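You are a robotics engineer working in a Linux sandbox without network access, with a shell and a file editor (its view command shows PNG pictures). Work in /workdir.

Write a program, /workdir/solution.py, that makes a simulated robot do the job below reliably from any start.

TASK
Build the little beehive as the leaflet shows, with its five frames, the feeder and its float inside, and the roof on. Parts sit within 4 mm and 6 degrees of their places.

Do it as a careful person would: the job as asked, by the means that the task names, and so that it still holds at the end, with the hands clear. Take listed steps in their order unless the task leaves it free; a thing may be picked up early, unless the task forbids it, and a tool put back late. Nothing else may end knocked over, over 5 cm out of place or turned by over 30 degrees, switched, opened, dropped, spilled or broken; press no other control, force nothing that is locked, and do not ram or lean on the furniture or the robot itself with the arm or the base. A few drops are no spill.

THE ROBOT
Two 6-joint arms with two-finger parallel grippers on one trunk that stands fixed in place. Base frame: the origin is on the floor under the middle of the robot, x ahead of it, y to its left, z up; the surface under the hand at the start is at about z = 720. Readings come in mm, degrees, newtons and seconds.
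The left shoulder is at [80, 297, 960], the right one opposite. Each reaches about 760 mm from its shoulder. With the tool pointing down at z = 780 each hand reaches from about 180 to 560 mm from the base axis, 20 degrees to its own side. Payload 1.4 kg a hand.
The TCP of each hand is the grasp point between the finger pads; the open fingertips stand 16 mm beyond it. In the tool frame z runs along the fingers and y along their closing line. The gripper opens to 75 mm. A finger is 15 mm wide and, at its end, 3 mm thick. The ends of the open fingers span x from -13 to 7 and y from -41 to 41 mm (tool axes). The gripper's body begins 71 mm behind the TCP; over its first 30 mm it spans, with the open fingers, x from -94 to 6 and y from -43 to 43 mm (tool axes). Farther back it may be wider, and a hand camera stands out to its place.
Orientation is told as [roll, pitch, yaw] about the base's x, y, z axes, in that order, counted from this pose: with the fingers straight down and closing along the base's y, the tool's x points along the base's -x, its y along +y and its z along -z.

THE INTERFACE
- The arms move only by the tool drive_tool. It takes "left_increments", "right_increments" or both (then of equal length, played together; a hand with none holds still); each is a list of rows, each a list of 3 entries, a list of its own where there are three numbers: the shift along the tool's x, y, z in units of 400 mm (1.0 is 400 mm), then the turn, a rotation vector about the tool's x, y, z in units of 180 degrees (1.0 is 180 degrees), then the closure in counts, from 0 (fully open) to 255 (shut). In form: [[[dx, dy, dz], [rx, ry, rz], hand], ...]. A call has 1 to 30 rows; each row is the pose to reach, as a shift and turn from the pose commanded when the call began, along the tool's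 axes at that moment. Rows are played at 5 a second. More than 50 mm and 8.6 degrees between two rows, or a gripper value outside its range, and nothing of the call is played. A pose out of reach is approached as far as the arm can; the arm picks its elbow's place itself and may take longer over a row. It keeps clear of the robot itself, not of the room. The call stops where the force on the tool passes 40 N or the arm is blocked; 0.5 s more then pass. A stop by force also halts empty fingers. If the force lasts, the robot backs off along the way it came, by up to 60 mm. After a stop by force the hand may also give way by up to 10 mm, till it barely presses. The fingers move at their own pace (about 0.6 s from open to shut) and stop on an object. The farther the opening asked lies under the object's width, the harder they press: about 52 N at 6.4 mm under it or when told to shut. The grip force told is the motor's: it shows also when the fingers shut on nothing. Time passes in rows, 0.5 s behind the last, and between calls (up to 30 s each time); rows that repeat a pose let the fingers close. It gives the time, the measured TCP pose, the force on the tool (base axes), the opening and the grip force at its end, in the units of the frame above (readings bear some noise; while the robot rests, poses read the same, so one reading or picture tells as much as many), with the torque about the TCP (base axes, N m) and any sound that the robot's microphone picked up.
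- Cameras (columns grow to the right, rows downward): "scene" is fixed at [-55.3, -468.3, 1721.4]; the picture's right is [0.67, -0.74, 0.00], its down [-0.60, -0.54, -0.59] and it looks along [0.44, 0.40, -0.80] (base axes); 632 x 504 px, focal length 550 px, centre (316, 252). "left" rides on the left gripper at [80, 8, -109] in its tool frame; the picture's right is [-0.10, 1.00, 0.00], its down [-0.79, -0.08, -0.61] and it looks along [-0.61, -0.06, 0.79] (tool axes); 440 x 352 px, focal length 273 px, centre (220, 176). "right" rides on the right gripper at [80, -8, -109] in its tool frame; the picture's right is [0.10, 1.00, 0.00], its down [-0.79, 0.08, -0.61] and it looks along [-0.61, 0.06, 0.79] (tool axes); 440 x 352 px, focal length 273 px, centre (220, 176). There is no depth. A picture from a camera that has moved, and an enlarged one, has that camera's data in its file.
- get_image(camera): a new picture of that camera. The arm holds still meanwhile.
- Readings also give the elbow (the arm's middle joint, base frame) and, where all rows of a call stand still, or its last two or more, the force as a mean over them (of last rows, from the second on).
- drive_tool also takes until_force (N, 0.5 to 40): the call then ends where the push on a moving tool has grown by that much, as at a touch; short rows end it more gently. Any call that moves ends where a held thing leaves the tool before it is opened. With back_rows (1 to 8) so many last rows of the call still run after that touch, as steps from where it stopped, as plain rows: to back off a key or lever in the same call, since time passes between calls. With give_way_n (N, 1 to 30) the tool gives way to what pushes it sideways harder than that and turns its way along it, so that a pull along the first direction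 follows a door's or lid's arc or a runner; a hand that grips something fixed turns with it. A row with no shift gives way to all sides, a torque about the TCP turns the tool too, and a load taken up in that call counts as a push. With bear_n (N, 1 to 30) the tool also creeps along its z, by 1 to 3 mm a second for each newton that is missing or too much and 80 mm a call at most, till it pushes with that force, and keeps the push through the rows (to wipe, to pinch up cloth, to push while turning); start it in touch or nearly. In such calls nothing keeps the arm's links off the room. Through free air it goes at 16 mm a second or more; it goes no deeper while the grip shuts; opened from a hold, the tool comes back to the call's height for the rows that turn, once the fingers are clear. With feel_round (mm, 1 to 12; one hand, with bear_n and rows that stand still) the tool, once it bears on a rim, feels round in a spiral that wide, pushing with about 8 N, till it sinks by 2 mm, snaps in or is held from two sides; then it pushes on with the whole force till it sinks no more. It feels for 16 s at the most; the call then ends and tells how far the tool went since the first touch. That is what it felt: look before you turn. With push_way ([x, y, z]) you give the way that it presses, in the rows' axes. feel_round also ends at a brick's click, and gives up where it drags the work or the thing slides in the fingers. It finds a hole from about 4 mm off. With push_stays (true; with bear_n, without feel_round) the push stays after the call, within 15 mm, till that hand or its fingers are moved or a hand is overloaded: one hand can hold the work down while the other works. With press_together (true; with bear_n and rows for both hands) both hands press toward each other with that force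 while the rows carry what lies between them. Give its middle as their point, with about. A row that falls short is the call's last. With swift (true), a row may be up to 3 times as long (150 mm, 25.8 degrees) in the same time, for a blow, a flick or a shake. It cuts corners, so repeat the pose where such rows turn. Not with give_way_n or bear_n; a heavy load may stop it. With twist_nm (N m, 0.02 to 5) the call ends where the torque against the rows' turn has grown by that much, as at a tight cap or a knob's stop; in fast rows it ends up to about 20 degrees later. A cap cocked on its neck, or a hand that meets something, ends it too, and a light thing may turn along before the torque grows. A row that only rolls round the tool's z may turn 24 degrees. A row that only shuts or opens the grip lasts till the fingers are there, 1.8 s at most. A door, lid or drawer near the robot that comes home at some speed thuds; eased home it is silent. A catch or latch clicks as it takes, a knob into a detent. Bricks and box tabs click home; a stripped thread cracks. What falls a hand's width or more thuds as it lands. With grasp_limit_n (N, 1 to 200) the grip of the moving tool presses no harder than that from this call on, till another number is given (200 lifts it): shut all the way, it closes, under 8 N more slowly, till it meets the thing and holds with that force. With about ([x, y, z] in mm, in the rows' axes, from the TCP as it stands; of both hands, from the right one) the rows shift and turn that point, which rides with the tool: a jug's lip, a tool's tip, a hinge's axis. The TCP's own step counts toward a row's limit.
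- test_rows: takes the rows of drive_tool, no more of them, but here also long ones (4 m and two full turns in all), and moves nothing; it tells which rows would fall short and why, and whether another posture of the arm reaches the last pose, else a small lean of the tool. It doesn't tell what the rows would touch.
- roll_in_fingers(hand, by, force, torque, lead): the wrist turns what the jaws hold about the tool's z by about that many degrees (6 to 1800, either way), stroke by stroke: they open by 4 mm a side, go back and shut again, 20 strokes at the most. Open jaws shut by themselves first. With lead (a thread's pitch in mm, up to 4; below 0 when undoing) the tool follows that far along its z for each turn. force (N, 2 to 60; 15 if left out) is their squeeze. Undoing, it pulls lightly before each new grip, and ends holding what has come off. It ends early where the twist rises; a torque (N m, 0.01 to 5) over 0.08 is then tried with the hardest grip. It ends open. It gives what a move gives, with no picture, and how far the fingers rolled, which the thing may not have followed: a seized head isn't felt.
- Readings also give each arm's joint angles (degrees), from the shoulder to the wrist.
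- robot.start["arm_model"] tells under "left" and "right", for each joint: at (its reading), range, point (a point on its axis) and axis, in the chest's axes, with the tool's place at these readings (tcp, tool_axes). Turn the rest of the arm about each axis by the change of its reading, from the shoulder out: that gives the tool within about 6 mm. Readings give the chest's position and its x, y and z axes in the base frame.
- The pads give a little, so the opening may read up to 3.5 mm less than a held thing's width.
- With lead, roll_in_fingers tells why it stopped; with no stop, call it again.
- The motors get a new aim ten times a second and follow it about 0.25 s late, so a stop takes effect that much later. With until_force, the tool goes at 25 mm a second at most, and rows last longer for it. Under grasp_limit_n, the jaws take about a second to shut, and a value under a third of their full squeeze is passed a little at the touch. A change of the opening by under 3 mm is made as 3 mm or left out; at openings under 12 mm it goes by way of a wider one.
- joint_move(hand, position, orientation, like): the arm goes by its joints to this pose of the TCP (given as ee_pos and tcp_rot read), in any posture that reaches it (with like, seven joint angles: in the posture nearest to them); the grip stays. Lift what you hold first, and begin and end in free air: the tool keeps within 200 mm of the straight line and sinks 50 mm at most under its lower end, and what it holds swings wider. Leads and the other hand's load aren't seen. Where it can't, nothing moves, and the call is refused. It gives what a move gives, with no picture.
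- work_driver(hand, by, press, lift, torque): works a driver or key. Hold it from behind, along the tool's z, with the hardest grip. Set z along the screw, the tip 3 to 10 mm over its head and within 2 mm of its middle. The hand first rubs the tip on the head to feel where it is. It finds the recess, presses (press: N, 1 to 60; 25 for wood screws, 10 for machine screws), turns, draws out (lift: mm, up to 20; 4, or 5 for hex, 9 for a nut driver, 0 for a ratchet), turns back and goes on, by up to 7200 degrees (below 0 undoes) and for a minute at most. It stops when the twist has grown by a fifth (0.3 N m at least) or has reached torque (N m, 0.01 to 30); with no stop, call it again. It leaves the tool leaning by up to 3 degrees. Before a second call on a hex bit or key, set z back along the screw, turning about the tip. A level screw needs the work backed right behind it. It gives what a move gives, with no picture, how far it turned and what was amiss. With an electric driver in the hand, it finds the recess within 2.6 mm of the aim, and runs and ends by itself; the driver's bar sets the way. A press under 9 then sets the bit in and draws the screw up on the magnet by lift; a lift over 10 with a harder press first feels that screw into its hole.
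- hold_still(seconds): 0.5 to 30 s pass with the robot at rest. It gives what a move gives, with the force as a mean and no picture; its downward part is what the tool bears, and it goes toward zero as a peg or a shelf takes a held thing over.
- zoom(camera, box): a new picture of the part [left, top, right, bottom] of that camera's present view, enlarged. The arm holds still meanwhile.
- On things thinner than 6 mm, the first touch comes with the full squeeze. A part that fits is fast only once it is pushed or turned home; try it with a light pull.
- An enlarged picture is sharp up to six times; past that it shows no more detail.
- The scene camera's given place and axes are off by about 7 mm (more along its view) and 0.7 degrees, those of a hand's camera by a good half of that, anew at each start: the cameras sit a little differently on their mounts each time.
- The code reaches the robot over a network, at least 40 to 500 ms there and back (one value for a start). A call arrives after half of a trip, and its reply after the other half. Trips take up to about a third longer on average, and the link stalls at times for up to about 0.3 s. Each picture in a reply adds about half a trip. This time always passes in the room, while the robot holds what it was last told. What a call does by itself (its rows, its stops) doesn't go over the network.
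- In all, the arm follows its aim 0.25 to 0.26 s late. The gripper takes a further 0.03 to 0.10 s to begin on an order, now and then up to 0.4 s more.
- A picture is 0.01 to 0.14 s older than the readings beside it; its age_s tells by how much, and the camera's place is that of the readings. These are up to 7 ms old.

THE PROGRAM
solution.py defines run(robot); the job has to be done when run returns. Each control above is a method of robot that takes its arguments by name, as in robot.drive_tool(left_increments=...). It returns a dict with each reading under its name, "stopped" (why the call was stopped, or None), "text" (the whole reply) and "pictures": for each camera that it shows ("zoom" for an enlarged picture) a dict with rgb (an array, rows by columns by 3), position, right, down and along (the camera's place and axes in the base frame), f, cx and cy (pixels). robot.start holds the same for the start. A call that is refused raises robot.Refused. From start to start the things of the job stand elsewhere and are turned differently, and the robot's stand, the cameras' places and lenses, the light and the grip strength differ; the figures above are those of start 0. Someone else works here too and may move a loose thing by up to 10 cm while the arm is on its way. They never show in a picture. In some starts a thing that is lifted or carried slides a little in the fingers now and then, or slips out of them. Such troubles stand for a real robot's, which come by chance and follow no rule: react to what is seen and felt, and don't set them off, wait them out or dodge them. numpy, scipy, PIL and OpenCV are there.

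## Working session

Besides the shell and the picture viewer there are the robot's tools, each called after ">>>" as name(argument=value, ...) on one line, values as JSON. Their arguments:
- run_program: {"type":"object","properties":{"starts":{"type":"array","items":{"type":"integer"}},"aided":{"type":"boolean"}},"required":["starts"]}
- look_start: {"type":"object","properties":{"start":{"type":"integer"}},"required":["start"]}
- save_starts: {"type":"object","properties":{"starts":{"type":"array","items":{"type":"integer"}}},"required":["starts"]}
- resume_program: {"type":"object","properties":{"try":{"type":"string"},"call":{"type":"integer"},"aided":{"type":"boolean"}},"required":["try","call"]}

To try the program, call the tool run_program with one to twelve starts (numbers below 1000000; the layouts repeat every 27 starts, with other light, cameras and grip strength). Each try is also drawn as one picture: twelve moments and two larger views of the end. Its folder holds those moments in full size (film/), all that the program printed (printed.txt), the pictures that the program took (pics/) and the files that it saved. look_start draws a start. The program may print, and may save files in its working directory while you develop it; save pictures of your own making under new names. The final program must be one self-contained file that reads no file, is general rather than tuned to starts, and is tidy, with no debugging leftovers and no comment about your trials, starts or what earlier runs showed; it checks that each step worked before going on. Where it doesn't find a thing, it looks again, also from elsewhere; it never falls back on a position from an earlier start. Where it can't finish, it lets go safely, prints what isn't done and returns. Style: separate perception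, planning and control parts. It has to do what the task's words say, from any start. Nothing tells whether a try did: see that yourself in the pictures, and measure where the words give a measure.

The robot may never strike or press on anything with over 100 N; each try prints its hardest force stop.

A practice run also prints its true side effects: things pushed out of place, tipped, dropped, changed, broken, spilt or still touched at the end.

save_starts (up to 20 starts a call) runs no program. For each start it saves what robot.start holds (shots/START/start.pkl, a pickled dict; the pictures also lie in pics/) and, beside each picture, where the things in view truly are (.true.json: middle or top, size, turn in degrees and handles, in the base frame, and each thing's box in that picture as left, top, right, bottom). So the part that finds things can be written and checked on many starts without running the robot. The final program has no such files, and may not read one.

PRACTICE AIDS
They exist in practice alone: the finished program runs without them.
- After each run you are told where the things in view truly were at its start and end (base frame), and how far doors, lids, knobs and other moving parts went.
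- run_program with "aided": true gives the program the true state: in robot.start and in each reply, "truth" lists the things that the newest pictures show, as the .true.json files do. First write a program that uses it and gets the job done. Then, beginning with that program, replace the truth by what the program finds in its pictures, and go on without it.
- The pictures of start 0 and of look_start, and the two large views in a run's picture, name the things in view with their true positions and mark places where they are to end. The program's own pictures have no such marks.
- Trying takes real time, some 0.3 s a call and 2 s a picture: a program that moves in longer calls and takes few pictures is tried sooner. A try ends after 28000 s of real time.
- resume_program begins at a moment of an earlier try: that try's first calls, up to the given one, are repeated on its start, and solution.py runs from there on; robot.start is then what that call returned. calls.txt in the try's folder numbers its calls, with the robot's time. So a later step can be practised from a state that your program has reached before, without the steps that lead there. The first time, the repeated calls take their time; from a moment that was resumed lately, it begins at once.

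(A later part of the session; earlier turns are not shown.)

View /workdir/v/a.png

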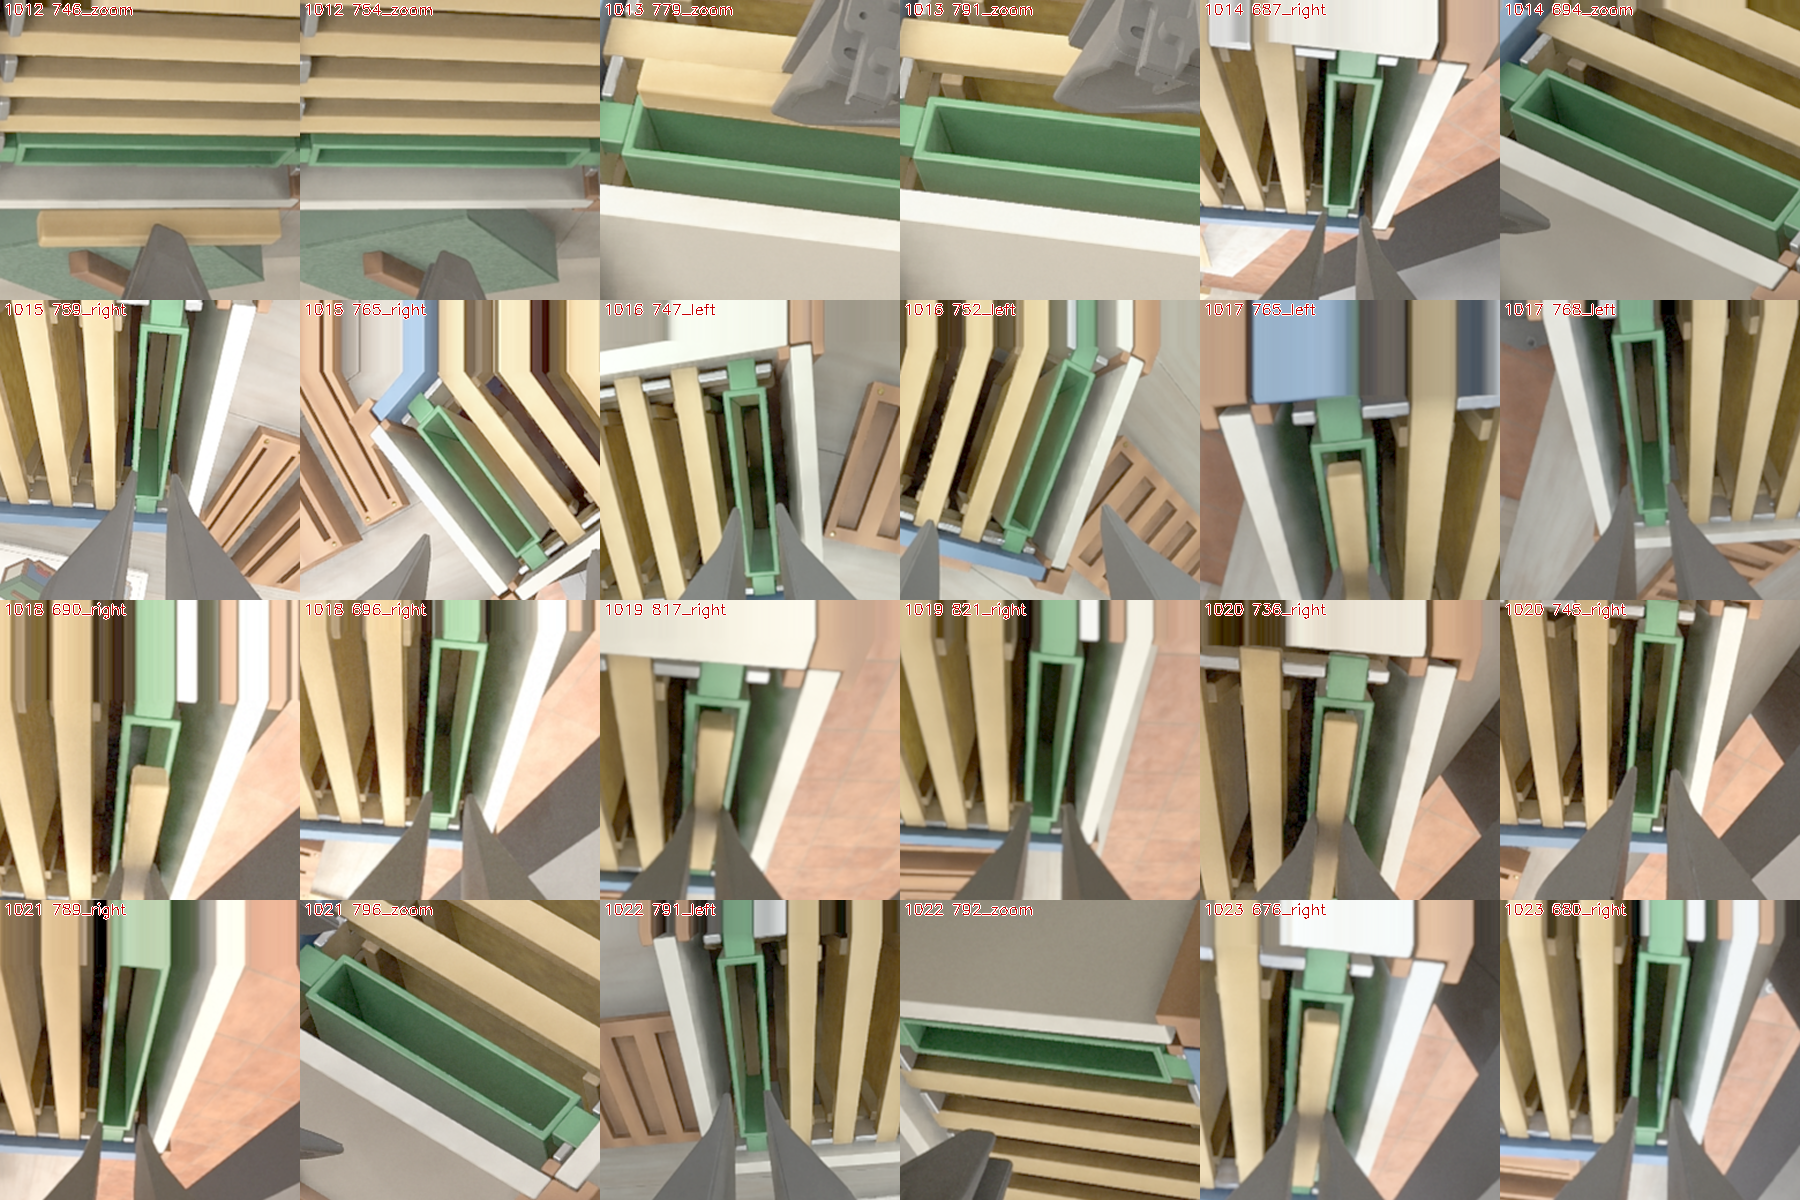

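>>> run_program(starts=[1024,1025,1026,1027,1028,1029,1030,1031,1032,1033,1034,1035], aided=false)

```text
start 1024: the program ran to its end; ended at 1059 s after 904 calls; force stops 0; side effects: none; picture: runs/065_start1024/film.png
truly, at the start (base frame, mm): hive floor middle [465.0, 37.0, 785.0], turned -83.0 degrees; hive end wall middle [525.0, 430.0, 785.0], turned -90.0 degrees; hive end wall middle [525.0, 393.0, 785.0], turned -90.0 degrees; hive front wall middle [525.0, 350.0, 785.0], turned 0.0 degrees; hive back wall middle [525.0, 297.0, 785.0], turned 0.0 degrees; notched runner middle [525.0, 253.0, 743.0], turned 0.0 degrees; notched runner middle [525.0, 220.0, 743.0], turned 0.0 degrees; comb frame middle [555.0, -122.0, 774.0], turned -90.0 degrees; comb frame middle [555.0, -162.0, 774.0], turned -90.0 degrees; comb frame middle [555.0, -202.0, 774.0], turned -90.0 degrees; comb frame middle [555.0, -242.0, 774.0], turned -90.0 degrees; comb frame middle [555.0, -282.0, 774.0], turned -90.0 degrees; syrup feeder middle [555.0, -322.0, 774.0], turned -90.0 degrees; feeder float middle [441.0, -376.0, 726.0], turned -118.0 degrees; entrance block middle [353.0, 253.0, 735.0], turned -68.0 degrees; crown board middle [606.0, 638.0, 734.0], turned -159.0 degrees
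truly, at the end (base frame, mm): hive floor middle [395.0, 57.0, 785.0], turned -172.0 degrees; hive end wall middle [293.0, 21.0, 792.0], turned -172.0 degrees; hive front wall middle [387.0, 106.0, 792.0], turned 8.0 degrees; comb frame middle [384.0, 36.0, 794.0], turned 9.0 degrees; entrance block middle [386.0, 124.0, 750.0], turned 8.0 degrees; crown board middle [398.0, 37.0, 859.0], turned 8.0 degrees; hive roof middle [399.0, 37.0, 867.0], turned -172.0 degrees
the roof has slipped out of the fingers
the hive is built; mm from their places: end wall 1: 1.6, end wall 2: 0.9, back wall: 0.8, front wall: 1.0, entrance block: 1.8, runner 1: 1.4, runner 2: 0.7, frame 1: 1.6, frame 2: 0.9, frame 3: 0.8, frame 4: 1.4, frame 5: 1.7, feeder: 1.1, float: 1.6, crown board: 1.0, cork: 1.7, roof: 1.3

start 1025: the program ran to its end; ended at 1025 s after 826 calls; force stops 0; side effects: none; picture: runs/065_start1025/film.png
truly, at the start (base frame, mm): hive floor middle [504.0, -13.0, 785.0], turned -80.0 degrees; hive end wall middle [525.0, 380.0, 785.0], turned -90.0 degrees; hive end wall middle [525.0, 343.0, 785.0], turned -90.0 degrees; hive front wall middle [525.0, 299.0, 785.0], turned 0.0 degrees; hive back wall middle [525.0, 246.0, 785.0], turned 0.0 degrees; notched runner middle [525.0, 203.0, 743.0], turned 0.0 degrees; notched runner middle [525.0, 170.0, 743.0], turned 0.0 degrees; comb frame middle [555.0, -172.0, 774.0], turned -90.0 degrees; comb frame middle [555.0, -212.0, 774.0], turned -90.0 degrees; comb frame middle [555.0, -252.0, 774.0], turned -90.0 degrees; comb frame middle [555.0, -292.0, 774.0], turned -90.0 degrees; comb frame middle [555.0, -332.0, 774.0], turned -90.0 degrees; syrup feeder middle [555.0, -372.0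, 774.0], turned -90.0 degrees; feeder float middle [389.0, -316.0, 726.0], turned -143.0 degrees; entrance block middle [355.0, 422.0, 735.0], turned 74.0 degrees; crown board middle [512.0, 558.0, 734.0], turned -178.0 degrees
truly, at the end (base frame, mm): hive floor middle [401.0, -10.0, 785.0], turned -169.0 degrees; comb frame middle [390.0, -31.0, 794.0], turned 9.0 degrees; entrance block middle [389.0, 57.0, 750.0], turned 11.0 degrees; crown board middle [404.0, -29.0, 859.0], turned 11.0 degrees; hive roof middle [403.0, -29.0, 867.0], turned -170.0 degrees
the hive is built; mm from their places: end wall 1: 2.1, end wall 2: 0.5, back wall: 1.3, front wall: 1.0, entrance block: 1.9, runner 1: 1.7, runner 2: 1.3, frame 1: 1.3, frame 2: 1.3, frame 3: 0.9, frame 4: 1.1, frame 5: 1.3, feeder: 1.3, float: 1.8, crown board: 0.7, cork: 0.7, roof: 1.5

start 1026: the program ran to its end; ended at 1064 s after 812 calls; force stops 0; side effects: none; picture: runs/065_start1026/film.png
truly, at the start (base frame, mm): hive floor middle [484.0, 207.0, 785.0], turned 179.0 degrees; hive end wall middle [475.0, 580.0, 785.0], turned -90.0 degrees; hive end wall middle [475.0, 543.0, 785.0], turned -90.0 degrees; hive front wall middle [475.0, 500.0, 785.0], turned 0.0 degrees; hive back wall middle [475.0, 447.0, 785.0], turned 0.0 degrees; notched runner middle [475.0, 403.0, 743.0], turned 0.0 degrees; notched runner middle [475.0, 370.0, 743.0], turned 0.0 degrees; comb frame middle [505.0, 28.0, 774.0], turned -90.0 degrees; comb frame middle [505.0, -12.0, 774.0], turned -90.0 degrees; comb frame middle [505.0, -52.0, 774.0], turned -90.0 degrees; comb frame middle [505.0, -92.0, 774.0], turned -90.0 degrees; comb frame middle [505.0, -132.0, 774.0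], turned -90.0 degrees; syrup feeder middle [505.0, -172.0, 774.0], turned -90.0 degrees; feeder float middle [348.0, -10.0, 726.0], turned -3.0 degrees; entrance block middle [309.0, 352.0, 735.0], turned -97.0 degrees; crown board middle [557.0, 756.0, 734.0], turned 158.0 degrees
truly, at the end (base frame, mm): hive floor middle [342.0, 175.0, 785.0], turned -152.0 degrees; hive end wall middle [257.0, 108.0, 792.0], turned -152.0 degrees; hive back wall middle [384.0, 98.0, 792.0], turned -152.0 degrees; crown board middle [350.0, 158.0, 859.0], turned 28.0 degrees; feed hole cork middle [350.0, 159.0, 858.0], turned 138.0 degrees; hive roof middle [351.0, 158.0, 867.0], turned -152.0 degrees
the hive is built; mm from their places: end wall 1: 0.5, end wall 2: 0.6, back wall: 1.3, front wall: 1.4, entrance block: 1.1, runner 1: 1.6, runner 2: 1.4, frame 1: 2.5, frame 2: 2.8, frame 3: 2.0, frame 4: 2.3, frame 5: 2.4, feeder: 1.4, float: 2.2, crown board: 0.5, cork: 0.6, roof: 0.8

start 1027: the program ran to its end; ended at 1029 s after 849 calls; force stops 0; side effects: none; picture: runs/065_start1027/film.png
truly, at the start (base frame, mm): hive floor middle [475.0, 43.0, 785.0], turned -81.0 degrees; hive end wall middle [525.0, 430.0, 785.0], turned -90.0 degrees; hive end wall middle [525.0, 393.0, 785.0], turned -90.0 degrees; hive front wall middle [525.0, 349.0, 785.0], turned 0.0 degrees; hive back wall middle [525.0, 296.0, 785.0], turned 0.0 degrees; notched runner middle [525.0, 253.0, 743.0], turned 0.0 degrees; notched runner middle [525.0, 220.0, 743.0], turned 0.0 degrees; comb frame middle [555.0, -122.0, 774.0], turned -90.0 degrees; comb frame middle [555.0, -162.0, 774.0], turned -90.0 degrees; comb frame middle [555.0, -202.0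, 774.0], turned -90.0 degrees; comb frame middle [555.0, -242.0, 774.0], turned -90.0 degrees; comb frame middle [555.0, -282.0, 774.0], turned -90.0 degrees; syrup feeder middle [555.0, -322.0, 774.0], turned -90.0 degrees; feeder float middle [355.0, -189.0, 726.0], turned -141.0 degrees; entrance block middle [338.0, 241.0, 735.0], turned 118.0 degrees; crown board middle [493.0, 624.0, 734.0], turned -132.0 degrees
truly, at the end (base frame, mm): hive floor middle [421.0, 47.0, 785.0], turned 180.0 degrees; hive end wall middle [315.0, 27.0, 792.0], turned 180.0 degrees; hive back wall middle [420.0, -42.0, 792.0], turned 180.0 degrees; comb frame middle [437.0, 27.0, 794.0], turned -1.0 degrees; crown board middle [422.0, 27.0, 859.0], turned 180.0 degrees; feed hole cork middle [421.0, 27.0, 858.0], turned -129.0 degrees; hive roof middle [422.0, 28.0, 867.0], turned 0.0 degrees
the hive is built; mm from their places: end wall 1: 1.9, end wall 2: 1.0, back wall: 0.5, front wall: 1.3, entrance block: 0.2, runner 1: 0.3, runner 2: 1.3, frame 1: 2.3, frame 2: 1.7, frame 3: 1.4, frame 4: 1.7, frame 5: 1.8, feeder: 2.1, float: 2.2, crown board: 1.4, cork: 1.3, roof: 0.9

start 1028: the program ran to its end; ended at 993 s after 846 calls; force stops 0; side effects: none; picture: runs/065_start1028/film.png
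truly, at the start (base frame, mm): hive floor middle [441.0, 185.0, 785.0], turned 97.0 degrees; hive end wall middle [475.0, 580.0, 785.0], turned -90.0 degrees; hive end wall middle [475.0, 543.0, 785.0], turned -90.0 degrees; hive front wall middle [475.0, 500.0, 785.0], turned 0.0 degrees; hive back wall middle [475.0, 447.0, 785.0], turned 0.0 degrees; notched runner middle [475.0, 403.0, 743.0], turned 0.0 degrees; notched runner middle [475.0, 370.0, 743.0], turned 0.0 degrees; comb frame middle [505.0, 28.0, 774.0], turned -90.0 degrees; comb frame middle [505.0, -12.0, 774.0], turned -90.0 degrees; comb frame middle [505.0, -52.0, 774.0], turned -90.0 degrees; comb frame middle [505.0, -92.0, 774.0], turned -90.0 degrees; comb frame middle [505.0, -132.0, 774.0], turned -90.0 degrees; syrup feeder middle [505.0, -172.0, 774.0], turned -90.0 degrees; feeder float middle [291.0, -266.0, 726.0], turned 158.0 degrees; entrance block middle [291.0, 600.0, 735.0], turned 76.0 degrees; crown board middle [513.0, 765.0, 734.0], turned 152.0 degrees
truly, at the end (base frame, mm): hive floor middle [354.0, 202.0, 785.0], turned -152.0 degrees; entrance block middle [322.0, 262.0, 750.0], turned 28.0 degrees; crown board middle [362.0, 186.0, 859.0], turned 28.0 degrees; feed hole cork middle [362.0, 186.0, 858.0], turned -145.0 degrees; hive roof middle [363.0, 187.0, 867.0], turned 28.0 degrees
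the hive is built; mm from their places: end wall 1: 2.2, end wall 2: 2.3, back wall: 2.4, front wall: 0.5, entrance block: 0.8, runner 1: 2.8, runner 2: 0.6, frame 1: 2.6, frame 2: 2.3, frame 3: 1.9, frame 4: 1.8, frame 5: 1.5, feeder: 0.8, float: 1.5, crown board: 0.6, cork: 1.4, roof: 2.1

start 1029: the program ran to its end; ended at 1159 s after 800 calls; force stops 0; side effects: none; picture: runs/065_start1029/film.png
truly, at the start (base frame, mm): hive floor middle [409.0, 161.0, 785.0], turned 170.0 degrees; hive end wall middle [425.0, 530.0, 785.0], turned -90.0 degrees; hive end wall middle [425.0, 493.0, 785.0], turned -90.0 degrees; hive front wall middle [425.0, 450.0, 785.0], turned 0.0 degrees; hive back wall middle [425.0, 397.0, 785.0], turned 0.0 degrees; notched runner middle [425.0, 353.0, 743.0], turned 0.0 degrees; notched runner middle [425.0, 320.0, 743.0], turned 0.0 degrees; comb frame middle [455.0, -22.0, 774.0], turned -90.0 degrees; comb frame middle [455.0, -62.0, 774.0], turned -90.0 degrees; comb frame middle [455.0, -102.0, 774.0], turned -90.0 degrees; comb frame middle [455.0, -142.0, 774.0], turned -90.0 degrees; comb frame middle [455.0, -182.0, 774.0], turned -90.0 degrees; syrup feeder middle [455.0, -222.0, 774.0], turned -90.0 degrees; feeder float middle [278.0, -261.0, 726.0], turned 108.0 degrees; entrance block middle [230.0, 275.0, 735.0], turned 112.0 degrees; crown board middle [573.0, 744.0, 734.0], turned -155.0 degrees
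truly, at the end (base frame, mm): hive floor middle [339.0, 117.0, 785.0], turned -151.0 degrees; hive front wall middle [315.0, 162.0, 792.0], turned 29.0 degrees; entrance block middle [306.0, 177.0, 750.0], turned -151.0 degrees; crown board middle [349.0, 100.0, 859.0], turned -151.0 degrees; feed hole cork middle [349.0, 100.0, 858.0], turned 37.0 degrees; hive roof middle [349.0, 101.0, 867.0], turned 29.0 degrees
the hive is built; mm from their places: end wall 1: 0.5, end wall 2: 0.9, back wall: 0.4, front wall: 0.9, entrance block: 1.7, runner 1: 0.6, runner 2: 1.5, frame 1: 2.3, frame 2: 1.8, frame 3: 2.3, frame 4: 1.9, frame 5: 1.7, feeder: 1.3, float: 1.9, crown board: 0.3, cork: 0.8, roof: 0.7

start 1030: the program ran to its end; ended at 1410 s after 835 calls; force stops 0; side effects: none; picture: runs/065_start1030/film.png
truly, at the start (base frame, mm): hive floor middle [420.0, 146.0, 785.0], turned -95.0 degrees; hive end wall middle [425.0, 530.0, 785.0], turned -90.0 degrees; hive end wall middle [425.0, 493.0, 785.0], turned -90.0 degrees; hive front wall middle [425.0, 449.0, 785.0], turned 0.0 degrees; hive back wall middle [425.0, 396.0, 785.0], turned 0.0 degrees; notched runner middle [425.0, 353.0, 743.0], turned 0.0 degrees; notched runner middle [425.0, 320.0, 743.0], turned 0.0 degrees; comb frame middle [455.0, -22.0, 774.0], turned -90.0 degrees; comb frame middle [455.0, -62.0, 774.0], turned -90.0 degrees; comb frame middle [455.0, -102.0, 774.0], turned -90.0 degrees; comb frame middle [455.0, -142.0, 774.0], turned -90.0 degrees; comb frame middle [455.0, -182.0, 774.0], turned -90.0 degrees; syrup feeder middle [455.0, -222.0, 774.0], turned -90.0 degrees; feeder float middle [279.0, -66.0, 726.0], turned 123.0 degrees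; entrance block middle [241.0, 377.0, 735.0], turned -153.0 degrees; crown board middle [479.0, 719.0, 734.0], turned 161.0 degrees
truly, at the end (base frame, mm): hive floor middle [407.0, 147.0, 785.0], turned -94.0 degrees; hive end wall middle [434.0, 251.0, 792.0], turned -94.0 degrees; hive front wall middle [357.0, 150.0, 792.0], turned 86.0 degrees; entrance block middle [340.0, 152.0, 750.0], turned 86.0 degrees; crown board middle [426.0, 145.0, 859.0], turned 86.0 degrees; feed hole cork middle [426.0, 146.0, 858.0], turned -156.0 degrees; hive roof middle [427.0, 147.0, 867.0], turned -94.0 degrees
the front wall has slipped out of the fingers
the fingers didn't shut on the float
the roof has slipped out of the fingers
the hive is built; mm from their places: end wall 1: 1.5, end wall 2: 0.5, back wall: 0.3, front wall: 0.7, entrance block: 1.7, runner 1: 0.6, runner 2: 0.4, frame 1: 0.9, frame 2: 1.8, frame 3: 1.5, frame 4: 1.1, frame 5: 0.8, feeder: 1.6, float: 1.6, crown board: 0.5, cork: 0.8, roof: 1.3

start 1031: the program ran to its end; ended at 1116 s after 779 calls; force stops 0; side effects: none; picture: runs/065_start1031/film.png
truly, at the start (base frame, mm): hive floor middle [293.0, 14.0, 785.0], turned -86.0 degrees; hive end wall middle [375.0, 380.0, 785.0], turned -90.0 degrees; hive end wall middle [375.0, 343.0, 785.0], turned -90.0 degrees; hive front wall middle [375.0, 299.0, 785.0], turned 0.0 degrees; hive back wall middle [375.0, 246.0, 785.0], turned 0.0 degrees; notched runner middle [375.0, 203.0, 743.0], turned 0.0 degrees; notched runner middle [375.0, 170.0, 743.0], turned 0.0 degrees; comb frame middle [405.0, -172.0, 774.0], turned -90.0 degrees; comb frame middle [405.0, -212.0, 774.0], turned -90.0 degrees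; comb frame middle [405.0, -252.0, 774.0], turned -90.0 degrees; comb frame middle [405.0, -292.0, 774.0], turned -90.0 degrees; comb frame middle [405.0, -332.0, 774.0], turned -90.0 degrees; syrup feeder middle [405.0, -372.0, 774.0], turned -90.0 degrees; feeder float middle [247.0, -292.0, 726.0], turned -180.0 degrees; entrance block middle [193.0, 360.0, 735.0], turned -31.0 degrees; crown board middle [442.0, 559.0, 734.0], turned -117.0 degrees
truly, at the end (base frame, mm): hive floor middle [325.0, 19.0, 785.0], turned -165.0 degrees; hive end wall middle [228.0, -28.0, 792.0], turned -165.0 degrees; hive front wall middle [313.0, 68.0, 792.0], turned 15.0 degrees; comb frame middle [346.0, 5.0, 794.0], turned 15.0 degrees; entrance block middle [307.0, 85.0, 750.0], turned 15.0 degrees; crown board middle [331.0, 1.0, 859.0], turned -164.0 degrees; hive roof middle [331.0, 2.0, 867.0], turned -165.0 degrees
the floor has been moved
the hive is built; mm from their places: end wall 1: 0.8, end wall 2: 1.7, back wall: 1.7, front wall: 1.3, entrance block: 1.3, runner 1: 1.1, runner 2: 1.5, frame 1: 2.6, frame 2: 2.2, frame 3: 2.3, frame 4: 1.9, frame 5: 1.7, feeder: 1.7, float: 2.3, crown board: 0.5, cork: 0.7, roof: 1.5

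start 1032: the program ran to its end; ended at 1164 s after 790 calls; force stops 0; side effects: none; picture: runs/065_start1032/film.png
truly, at the start (base frame, mm): hive floor middle [373.0, 181.0, 785.0], turned -91.0 degrees; hive end wall middle [375.0, 580.0, 785.0], turned -90.0 degrees; hive end wall middle [375.0, 543.0, 785.0], turned -90.0 degrees; hive front wall middle [375.0, 500.0, 785.0], turned 0.0 degrees; hive back wall middle [375.0, 447.0, 785.0], turned 0.0 degrees; notched runner middle [375.0, 403.0, 743.0], turned 0.0 degrees; notched runner middle [375.0, 370.0, 743.0], turned 0.0 degrees; comb frame middle [405.0, 28.0, 774.0], turned -90.0 degrees; comb frame middle [405.0, -12.0, 774.0], turned -90.0 degrees; comb frame middle [405.0, -52.0, 774.0], turned -90.0 degrees; comb frame middle [405.0, -132.0, 774.0], turned -90.0 degrees; syrup feeder middle [405.0, -172.0, 774.0], turned -90.0 degrees; feeder float middle [211.0, -1.0, 726.0], turned 29.0 degrees; entrance block middle [187.0, 105.0, 735.0], turned 57.0 degrees; crown board middle [370.0, 747.0, 734.0], turned 31.0 degrees; feed hole cork middle [245.0, -100.0, 732.0], turned -127.0 degrees
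truly, at the end (base frame, mm): hive floor middle [321.0, 217.0, 785.0], turned -142.0 degrees; hive end wall middle [249.0, 136.0, 792.0], turned -142.0 degrees; hive back wall middle [377.0, 148.0, 792.0], turned -142.0 degrees; crown board middle [334.0, 203.0, 859.0], turned -141.0 degrees; feed hole cork middle [333.0, 203.0, 858.0], turned 2.0 degrees; hive roof middle [334.0, 203.0, 867.0], turned 39.0 degrees
the hive is built; mm from their places: end wall 1: 0.2, end wall 2: 0.3, back wall: 1.0, front wall: 0.7, entrance block: 0.7, runner 1: 1.9, runner 2: 0.6, frame 1: 1.4, frame 2: 1.3, frame 3: 1.9, frame 4: 1.0, frame 5: 0.6, feeder: 1.6, float: 2.0, crown board: 1.2, cork: 1.1, roof: 1.6

start 1033: the program ran to its end; ended at 1100 s after 820 calls; force stops 0; side effects: none; picture: runs/065_start1033/film.png
truly, at the start (base frame, mm): hive floor middle [465.0, -10.0, 785.0], turned 178.0 degrees; hive end wall middle [475.0, 380.0, 785.0], turned -90.0 degrees; hive end wall middle [475.0, 343.0, 785.0], turned -90.0 degrees; hive front wall middle [475.0, 299.0, 785.0], turned 0.0 degrees; hive back wall middle [475.0, 246.0, 785.0], turned 0.0 degrees; notched runner middle [475.0, 203.0, 743.0], turned 0.0 degrees; comb frame middle [505.0, -172.0, 774.0], turned -90.0 degrees; comb frame middle [505.0, -212.0, 774.0], turned -90.0 degrees; comb frame middle [505.0, -252.0, 774.0], turned -90.0 degrees; comb frame middle [505.0, -292.0, 774.0], turned -90.0 degrees; comb frame middle [505.0, -332.0, 774.0], turned -90.0 degrees; syrup feeder middle [505.0, -372.0, 774.0], turned -90.0 degrees; feeder float middle [285.0, 4.0, 726.0], turned -7.0 degrees; entrance block middle [296.0, 374.0, 735.0], turned 107.0 degrees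; crown board middle [500.0, 566.0, 734.0], turned -52.0 degrees; feed hole cork middle [373.0, -320.0, 732.0], turned 159.0 degrees
truly, at the end (base frame, mm): hive floor middle [335.0, 19.0, 785.0], turned -173.0 degrees; hive end wall middle [232.0, -13.0, 792.0], turned -173.0 degrees; hive front wall middle [329.0, 69.0, 792.0], turned 7.0 degrees; comb frame middle [323.0, -1.0, 794.0], turned 6.0 degrees; entrance block middle [327.0, 86.0, 750.0], turned 7.0 degrees; crown board middle [338.0, 0.0, 859.0], turned -173.0 degrees; hive roof middle [338.0, 1.0, 867.0], turned -173.0 degrees
the hive is built; mm from their places: end wall 1: 0.6, end wall 2: 0.6, back wall: 0.9, front wall: 1.2, entrance block: 1.8, runner 1: 1.2, runner 2: 1.0, frame 1: 1.9, frame 2: 2.0, frame 3: 2.4, frame 4: 1.4, frame 5: 1.4, feeder: 1.5, float: 1.6, crown board: 0.8, cork: 0.5, roof: 1.5

start 1034: the program ran to its end; ended at 1320 s after 931 calls; force stops 0; side effects: none; picture: runs/065_start1034/film.png
truly, at the start (base frame, mm): hive floor middle [400.0, 49.0, 785.0], turned -100.0 degrees; hive end wall middle [375.0, 430.0, 785.0], turned -90.0 degrees; hive end wall middle [375.0, 393.0, 785.0], turned -90.0 degrees; hive front wall middle [375.0, 349.0, 785.0], turned 0.0 degrees; hive back wall middle [375.0, 296.0, 785.0], turned 0.0 degrees; notched runner middle [375.0, 253.0, 743.0], turned 0.0 degrees; notched runner middle [375.0, 220.0, 743.0], turned 0.0 degrees; comb frame middle [405.0, -122.0, 774.0], turned -90.0 degrees; comb frame middle [405.0, -162.0, 774.0], turned -90.0 degrees; comb frame middle [405.0, -202.0, 774.0], turned -90.0 degrees; comb frame middle [405.0, -242.0, 774.0], turned -90.0 degrees; comb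 frame middle [405.0, -282.0, 774.0], turned -90.0 degrees; syrup feeder middle [405.0, -322.0, 774.0], turned -90.0 degrees; feeder float middle [215.0, -296.0, 726.0], turned -119.0 degrees; entrance block middle [187.0, 229.0, 735.0], turned 114.0 degrees; crown board middle [373.0, 632.0, 734.0], turned 35.0 degrees
truly, at the end (base frame, mm): hive floor middle [390.0, 45.0, 785.0], turned -99.0 degrees; hive end wall middle [395.0, -63.0, 792.0], turned -99.0 degrees; hive front wall middle [341.0, 52.0, 792.0], turned 81.0 degrees; comb frame middle [408.0, 26.0, 794.0], turned -98.0 degrees; entrance block middle [323.0, 55.0, 750.0], turned 81.0 degrees; crown board middle [410.0, 42.0, 859.0], turned -99.0 degrees; hive roof middle [409.0, 41.0, 867.0], turned -99.0 degrees
the hive is built; mm from their places: end wall 1: 1.6, end wall 2: 1.9, back wall: 0.3, front wall: 0.9, entrance block: 1.8, runner 1: 0.5, runner 2: 0.4, frame 1: 0.9, frame 2: 1.0, frame 3: 1.0, frame 4: 2.2, frame 5: 0.5, feeder: 0.9, float: 2.1, crown board: 0.9, cork: 0.7, roof: 0.4

start 1035: the program ran to its end; ended at 1024 s after 827 calls; force stops 0; side effects: none; picture: runs/065_start1035/film.png
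truly, at the start (base frame, mm): hive floor middle [514.0, 162.0, 785.0], turned 105.0 degrees; hive end wall middle [475.0, 530.0, 785.0], turned -90.0 degrees; hive end wall middle [475.0, 493.0, 785.0], turned -90.0 degrees; hive front wall middle [475.0, 450.0, 785.0], turned 0.0 degrees; hive back wall middle [475.0, 397.0, 785.0], turned 0.0 degrees; notched runner middle [475.0, 353.0, 743.0], turned 0.0 degrees; notched runner middle [475.0, 320.0, 743.0], turned 0.0 degrees; comb frame middle [505.0, -22.0, 774.0], turned -90.0 degrees; comb frame middle [505.0, -62.0, 774.0], turned -90.0 degrees; comb frame middle [505.0, -102.0, 774.0], turned -90.0 degrees; comb frame middle [505.0, -142.0, 774.0], turned -90.0 degrees; comb frame middle [505.0, -182.0, 774.0], turned -90.0 degrees; syrup feeder middle [505.0, -222.0, 774.0], turned -90.0 degrees; feeder float middle [333.0, 31.0, 726.0], turned -28.0 degrees; entrance block middle [321.0, 479.0, 735.0], turned -152.0 degrees; crown board middle [414.0, 715.0, 734.0], turned 37.0 degrees
truly, at the end (base frame, mm): hive floor middle [368.0, 144.0, 785.0], turned -96.0 degrees; hive end wall middle [399.0, 247.0, 792.0], turned -96.0 degrees; hive front wall middle [318.0, 149.0, 792.0], turned 84.0 degrees; entrance block middle [300.0, 151.0, 750.0], turned 84.0 degrees; crown board middle [386.0, 141.0, 859.0], turned 84.0 degrees; feed hole cork middle [386.0, 141.0, 858.0], turned 114.0 degrees; hive roof middle [386.0, 142.0, 867.0], turned 84.0 degrees
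the floor has been moved
the hive is built; mm from their places: end wall 1: 1.5, end wall 2: 1.5, back wall: 1.0, front wall: 0.5, entrance block: 1.4, runner 1: 1.7, runner 2: 0.4, frame 1: 0.8, frame 2: 1.1, frame 3: 0.9, frame 4: 1.8, frame 5: 0.4, feeder: 0.7, float: 1.6, crown board: 0.9, cork: 1.2, roof: 0.3
```

```bash
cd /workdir
cat > dev/endm.py <<'EOF'
"endm.py: stdin lines 'start: truly at the end ...' -> parts in the floor's frame"
import sys,re,numpy as np
for line in sys.stdin:
    if not line.strip(): continue
    st=line.split()[0]
    P=[(n.strip(),np.array([float(x),float(y),float(z)]),float(t)) for n,x,y,z,t in re.findall(r'([a-z ]+) middle \[([-\d.]+), ([-\d.]+), ([-\d.]+)\], turned ([-\d.]+)',line)]
    f=[p for p in P if 'floor' in p[0]][0];a=np.radians(f[2]);R=np.array([[np.cos(a),-np.sin(a)],[np.sin(a),np.cos(a)]])
    out=[]
    for n,p,t in P:
        if 'floor' in n: continue
        d=R.T@(p[:2]-f[1][:2])-[0,19.3]
        dt=(t-f[2]+90)%180-90
        out.append('%s (%.1f %.1f %d%s)'%(n.replace('hive ','').replace('feed hole ','').replace('comb ','').replace('entrance ',''),d[0],d[1],p[2],'' if 'cork' in n else ' %+d°'%dt))
    print(st,'; '.join(out))
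EOF
python3 dev/endm.py <<'EOF'
1024 hive floor middle [395.0, 57.0, 785.0], turned -172.0 degrees; hive end wall middle [293.0, 21.0, 792.0], turned -172.0 degrees; hive front wall middle [387.0, 106.0, 792.0], turned 8.0 degrees; comb frame middle [384.0, 36.0, 794.0], turned 9.0 degrees; entrance block middle [386.0, 124.0, 750.0], turned 8.0 degrees; crown board middle [398.0, 37.0, 859.0], turned 8.0 degrees; hive roof middle [399.0, 37.0, 867.0], turned -172.0 degrees
1025 hive floor middle [401.0, -10.0, 785.0], turned -169.0 degrees; comb frame middle [390.0, -31.0, 794.0], turned 9.0 degrees; entrance block middle [389.0, 57.0, 750.0], turned 11.0 degrees; crown board middle [404.0, -29.0, 859.0], turned 11.0 degrees; hive roof middle [403.0, -29.0, 867.0], turned -170.0 degrees
1026 hive floor middle [342.0, 175.0, 785.0], turned -152.0 degrees; hive end wall middle [257.0, 108.0, 792.0], turned -152.0 degrees; hive back wall middle [384.0, 98.0, 792.0], turned -152.0 degrees; crown board middle [350.0, 158.0, 859.0], turned 28.0 degrees; feed hole cork middle [350.0, 159.0, 858.0], turned 138.0 degrees; hive roof middle [351.0, 158.0, 867.0], turned -152.0 degrees
1027 hive floor middle [421.0, 47.0, 785.0], turned 180.0 degrees; hive end wall middle [315.0, 27.0, 792.0], turned 180.0 degrees; hive back wall middle [420.0, -42.0, 792.0], turned 180.0 degrees; comb frame middle [437.0, 27.0, 794.0], turned -1.0 degrees; crown board middle [422.0, 27.0, 859.0], turned 180.0 degrees; feed hole cork middle [421.0, 27.0, 858.0], turned -129.0 degrees; hive roof middle [422.0, 28.0, 867.0], turned 0.0 degrees
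1028 hive floor middle [354.0, 202.0, 785.0], turned -152.0 degrees; entrance block middle [322.0, 262.0, 750.0], turned 28.0 degrees; crown board middle [362.0, 186.0, 859.0], turned 28.0 degrees; feed hole cork middle [362.0, 186.0, 858.0], turned -145.0 degrees; hive roof middle [363.0, 187.0, 867.0], turned 28.0 degrees
1029 hive floor middle [339.0, 117.0, 785.0], turned -151.0 degrees; hive front wall middle [315.0, 162.0, 792.0], turned 29.0 degrees; entrance block middle [306.0, 177.0, 750.0], turned -151.0 degrees; crown board middle [349.0, 100.0, 859.0], turned -151.0 degrees; feed hole cork middle [349.0, 100.0, 858.0], turned 37.0 degrees; hive roof middle [349.0, 101.0, 867.0], turned 29.0 degrees
1030 hive floor middle [407.0, 147.0, 785.0], turned -94.0 degrees; hive end wall middle [434.0, 251.0, 792.0], turned -94.0 degrees; hive front wall middle [357.0, 150.0, 792.0], turned 86.0 degrees; entrance block middle [340.0, 152.0, 750.0], turned 86.0 degrees; crown board middle [426.0, 145.0, 859.0], turned 86.0 degrees; feed hole cork middle [426.0, 146.0, 858.0], turned -156.0 degrees; hive roof middle [427.0, 147.0, 867.0], turned -94.0 degrees
1031 hive floor middle [325.0, 19.0, 785.0], turned -165.0 degrees; hive end wall middle [228.0, -28.0, 792.0], turned -165.0 degrees; hive front wall middle [313.0, 68.0, 792.0], turned 15.0 degrees; comb frame middle [346.0, 5.0, 794.0], turned 15.0 degrees; entrance block middle [307.0, 85.0, 750.0], turned 15.0 degrees; crown board middle [331.0, 1.0, 859.0], turned -164.0 degrees; hive roof middle [331.0, 2.0, 867.0], turned -165.0 degrees
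1032 hive floor middle [321.0, 217.0, 785.0], turned -142.0 degrees; hive end wall middle [249.0, 136.0, 792.0], turned -142.0 degrees; hive back wall middle [377.0, 148.0, 792.0], turned -142.0 degrees; crown board middle [334.0, 203.0, 859.0], turned -141.0 degrees; feed hole cork middle [333.0, 203.0, 858.0], turned 2.0 degrees; hive roof middle [334.0, 203.0, 867.0], turned 39.0 degrees
1033 hive floor middle [335.0, 19.0, 785.0], turned -173.0 degrees; hive end wall middle [232.0, -13.0, 792.0], turned -173.0 degrees; hive front wall middle [329.0, 69.0, 792.0], turned 7.0 degrees; comb frame middle [323.0, -1.0, 794.0], turned 6.0 degrees; entrance block middle [327.0, 86.0, 750.0], turned 7.0 degrees; crown board middle [338.0, 0.0, 859.0], turned -173.0 degrees; hive roof middle [338.0, 1.0, 867.0], turned -173.0 degrees
1034 hive floor middle [390.0, 45.0, 785.0], turned -99.0 degrees; hive end wall middle [395.0, -63.0, 792.0], turned -99.0 degrees; hive front wall middle [341.0, 52.0, 792.0], turned 81.0 degrees; comb frame middle [408.0, 26.0, 794.0], turned -98.0 degrees; entrance block middle [323.0, 55.0, 750.0], turned 81.0 degrees; crown board middle [410.0, 42.0, 859.0], turned -99.0 degrees; hive roof middle [409.0, 41.0, 867.0], turned -99.0 degrees
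1035 hive floor middle [368.0, 144.0, 785.0], turned -96.0 degrees; hive end wall middle [399.0, 247.0, 792.0], turned -96.0 degrees; hive front wall middle [318.0, 149.0, 792.0], turned 84.0 degrees; entrance block middle [300.0, 151.0, 750.0], turned 84.0 degrees; crown board middle [386.0, 141.0, 859.0], turned 84.0 degrees; feed hole cork middle [386.0, 141.0, 858.0], turned 114.0 degrees; hive roof middle [386.0, 142.0, 867.0], turned 84.0 degrees
EOF
sed -n 50,100p src/m7_steps.py; cd dev; OMP_NUM_THREADS=1 python3 chk3.py 65; cp ../v/a.png ../v/b.png; OMP_NUM_THREADS=1 python3 chk.py 65
```

```text
1024 end wall (106.0 2.2 792 +0°); front wall (1.1 -68.9 792 +0°); frame (13.8 -0.0 794 +1°); block (-0.4 -86.9 750 +0°); crown board (-0.2 0.9 859 +0°); roof (-1.2 1.1 867 +0°)
1025 frame (14.8 -0.8 794 -2°); block (-1.0 -87.4 750 +0°); crown board (0.7 -0.1 859 +0°); roof (1.7 -0.3 867 -1°)
1026 end wall (106.5 -0.0 792 +0°); back wall (-0.9 68.4 792 +0°); crown board (0.9 -0.5 859 +0°); cork (0.4 -1.4 858); roof (0.0 -0.1 867 +0°)
1027 end wall (106.0 0.7 792 +0°); back wall (1.0 69.7 792 +0°); frame (-16.0 0.7 794 -1°); crown board (-1.0 0.7 859 +0°); cork (-0.0 0.7 858); roof (-1.0 -0.3 867 +0°)
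1028 block (0.1 -87.3 750 +0°); crown board (0.4 -1.4 859 +0°); cork (0.4 -1.4 858); roof (-0.9 -1.8 867 +0°)
1029 front wall (-0.8 -70.3 792 +0°); block (-0.2 -87.8 750 +0°); crown board (-0.5 0.4 859 +0°); cork (-0.5 0.4 858); roof (-1.0 -0.5 867 +0°)
1030 end wall (-105.6 0.4 792 +0°); front wall (0.5 -69.4 792 +0°); block (-0.3 -86.5 750 +0°); crown board (0.7 -0.2 859 +0°); cork (-0.3 -0.3 858); roof (-1.4 0.7 867 +0°)
1031 end wall (105.9 1.0 792 +0°); front wall (-1.1 -69.7 792 +0°); frame (-16.7 -0.3 794 +0°); block (0.3 -87.7 750 +0°); crown board (-1.1 -0.4 859 +1°); roof (-1.4 -1.3 867 +0°)
1032 end wall (106.6 0.2 792 +0°); back wall (-1.6 69.5 792 +0°); crown board (-1.6 -0.3 859 +1°); cork (-0.8 -0.9 858); roof (-1.6 -0.3 867 +1°)
1033 end wall (106.1 -0.1 792 +0°); front wall (-0.1 -69.7 792 +0°); frame (14.3 -0.9 794 -1°); block (-0.2 -86.8 750 +0°); crown board (-0.7 -0.1 859 +0°); roof (-0.8 -1.1 867 +0°)
1034 end wall (105.9 2.5 792 +0°); front wall (0.8 -68.8 792 +0°); frame (16.0 1.5 794 +1°); block (0.6 -87.0 750 +0°); crown board (-0.2 0.9 859 +0°); roof (1.0 0.1 867 +0°)
1035 end wall (-105.7 0.8 792 +0°); front wall (0.3 -69.5 792 +0°); block (0.1 -87.7 750 +0°); crown board (1.1 -1.1 859 +0°); cork (1.1 -1.1 858); roof (0.1 -1.2 867 +0°)
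        hand = hand_points(self.grips.shut)
        return np.array([[clearance(moved(self.entry @ spin @ tool, hand), built, 2) > -0.8 for tool in self.grips.held] for spin in self.spins])


def leaflet():
    across, back = turn("z", 90), turn("z", 180)
    end_wall = Grips(10, 28, [shift(0, 0, 95)], (0, -20, 20))
    long_wall = Grips(10, 28, [shift(0, 0, 96)], (0, -25, 25, -50, 50))
    steps = [Step(f"end wall {k + 1}", end_wall, shift(x, 0, FLOOR_TOP) @ across, 125, [(WALL_HEIGHT, 1)])
             for k, x in enumerate((END_WALL_X, -END_WALL_X))]
    steps += [Step("back wall", long_wall, shift(0, LONG_WALL_Y, FLOOR_TOP), 125, [(WALL_HEIGHT, 1)], spins=[0], within=2.0),
              Step("front wall", long_wall, shift(0, -LONG_WALL_Y, FLOOR_TOP) @ back, 125, [(WALL_HEIGHT, 1)], spins=[0], within=2.0)]
    # There is no room for a finger between block and wall, so the block goes in leaning and rights itself.
    steps += [Step("entrance block", Grips(12, 32, [shift(0, 0, 21)], (0, -15, 15), leans=range(-32, 33, 8)), shift(0, -88.4, FLOOR_TOP),
                   25, [(6, 0.6)], entry=shift(0, -87.2, 26.8) @ turn("x", 26))]
    # A finger has hardly room between runner and wall, so the runner is let go just above its seat.
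    runner, drop = Grips(3.8, 20, [shift(0, 0, 24)], (0, -30, 30), leans=(-16, -8, 0, 8, 16, 24, 32)), 2.5
    for k, (wall, y) in enumerate((("back wall", LONG_WALL_Y - SLOT_Y), ("front wall", SLOT_Y - LONG_WALL_Y))):
        place = shift(0, y, FLOOR_TOP + SLOT_BOTTOM)
        steps += [Step(f"runner {k + 1}", runner, place, 45, [(LEDGE_TOP - SLOT_BOTTOM - drop, 1)], [wall], (0.3, 0), lifted(place, drop))]
    hung = FLOOR_TOP + SLOT_BOTTOM + NOTCH_BOTTOM - LUG_BOTTOM
    hanging = {"stroke": 114, "rims": [(FLOOR_TOP + LEDGE_TOP - hung, 2), (10, 1)],
               "guides": ["runner 1", "runner 2"], "leeway": (0.3, 0), "loose": (1, 0, 0)}
    frame = Grips(14, 26, [shift(0, 0, 83)], (0, -15, 15))
    steps += [Step(f"frame {k + 1}", frame, shift(30 * k - 75, 0, hung) @ across, **hanging) for k in range(5)]
    steps += [Step("feeder", Grips(22, 34, [shift(0, 0, 80)], (0, -15, 15)), shift(75, 0, hung) @ across, **hanging)]
    # The fingers don't fit into the feeder, so the float is let go with its foot just inside the mouth.
    stick = Grips(12, 32, [shift(0, 0, 6.5)], (0, -20, 20), leans=range(-32, 33, 8), shallow=True)
    steps += [Step("float", stick, shift(75, 0, hung + 4.6) @ across, 28, [], ["feeder"], (0.5, 2), shift(75, 0, hung + 90.6) @ across)]
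    battens = [shift(x, 0, 16) @ across for x in (-50, 50)]
    steps += [Step("crown board", Grips(13.6, 34, battens, (0, -20, 20, -40, 40)), shift(0, 0, POST_TOP - 5), 20, [(5, 1)], within=2.2),
              Step("cork", Grips(34, 50, [shift(0, 0, 15.5)], yaws=range(0, 360, 30), leans=range(-24, 33, 8)), shift(0, 0, POST_TOP - 4.2),
                   40, [(10, 1)], ["crown board"], spins=range(0, 360, 90), within=2.8, loose=(1, 1, 0)),
              Step("roof", Grips(18, 38, [shift(0, 0, 54)]), shift(0, 0, 112.5), 52, [(23, 1.5)], ["crown board"])]
    return steps


STEPS = leaflet()
STEP = {step.name: step for step in STEPS}
ORDER = STEPS[:-3] + STEPS[7:]  # what hangs in the hive is checked again before the crown board covers it
HOVER, LEAST_SLACK = 40.0, 2.0
SWAY = 45.0  # the hand needs room this far along a leaning part's axis, at the same height, to push the part upright

# Where the shut fingertips stand beside a runner's teeth, and the gap that they leave to them.
BESIDE_RUNNER, RUNNER_GAP = Grips(0, 0, [shift(0, y, 24) for y in (-10, 10)], (0, -30, 30, -60, 60), leans=range(-16, 33, 8)), 4.0


def tight_grips(z, offsets):
    """Grips for a thin part that stands close to something: the fingers open little, and at the last their backs graze it."""
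    return [Grips(12, 20, [shift(0, 0, z)], offsets, leans=range(-30, 41, 10), rolls=(0, -6, 6, -12, 12, -18, 18),
                  slant=True, shallow=True, room=room) for room in (1.5, 0, -1.5)]
```

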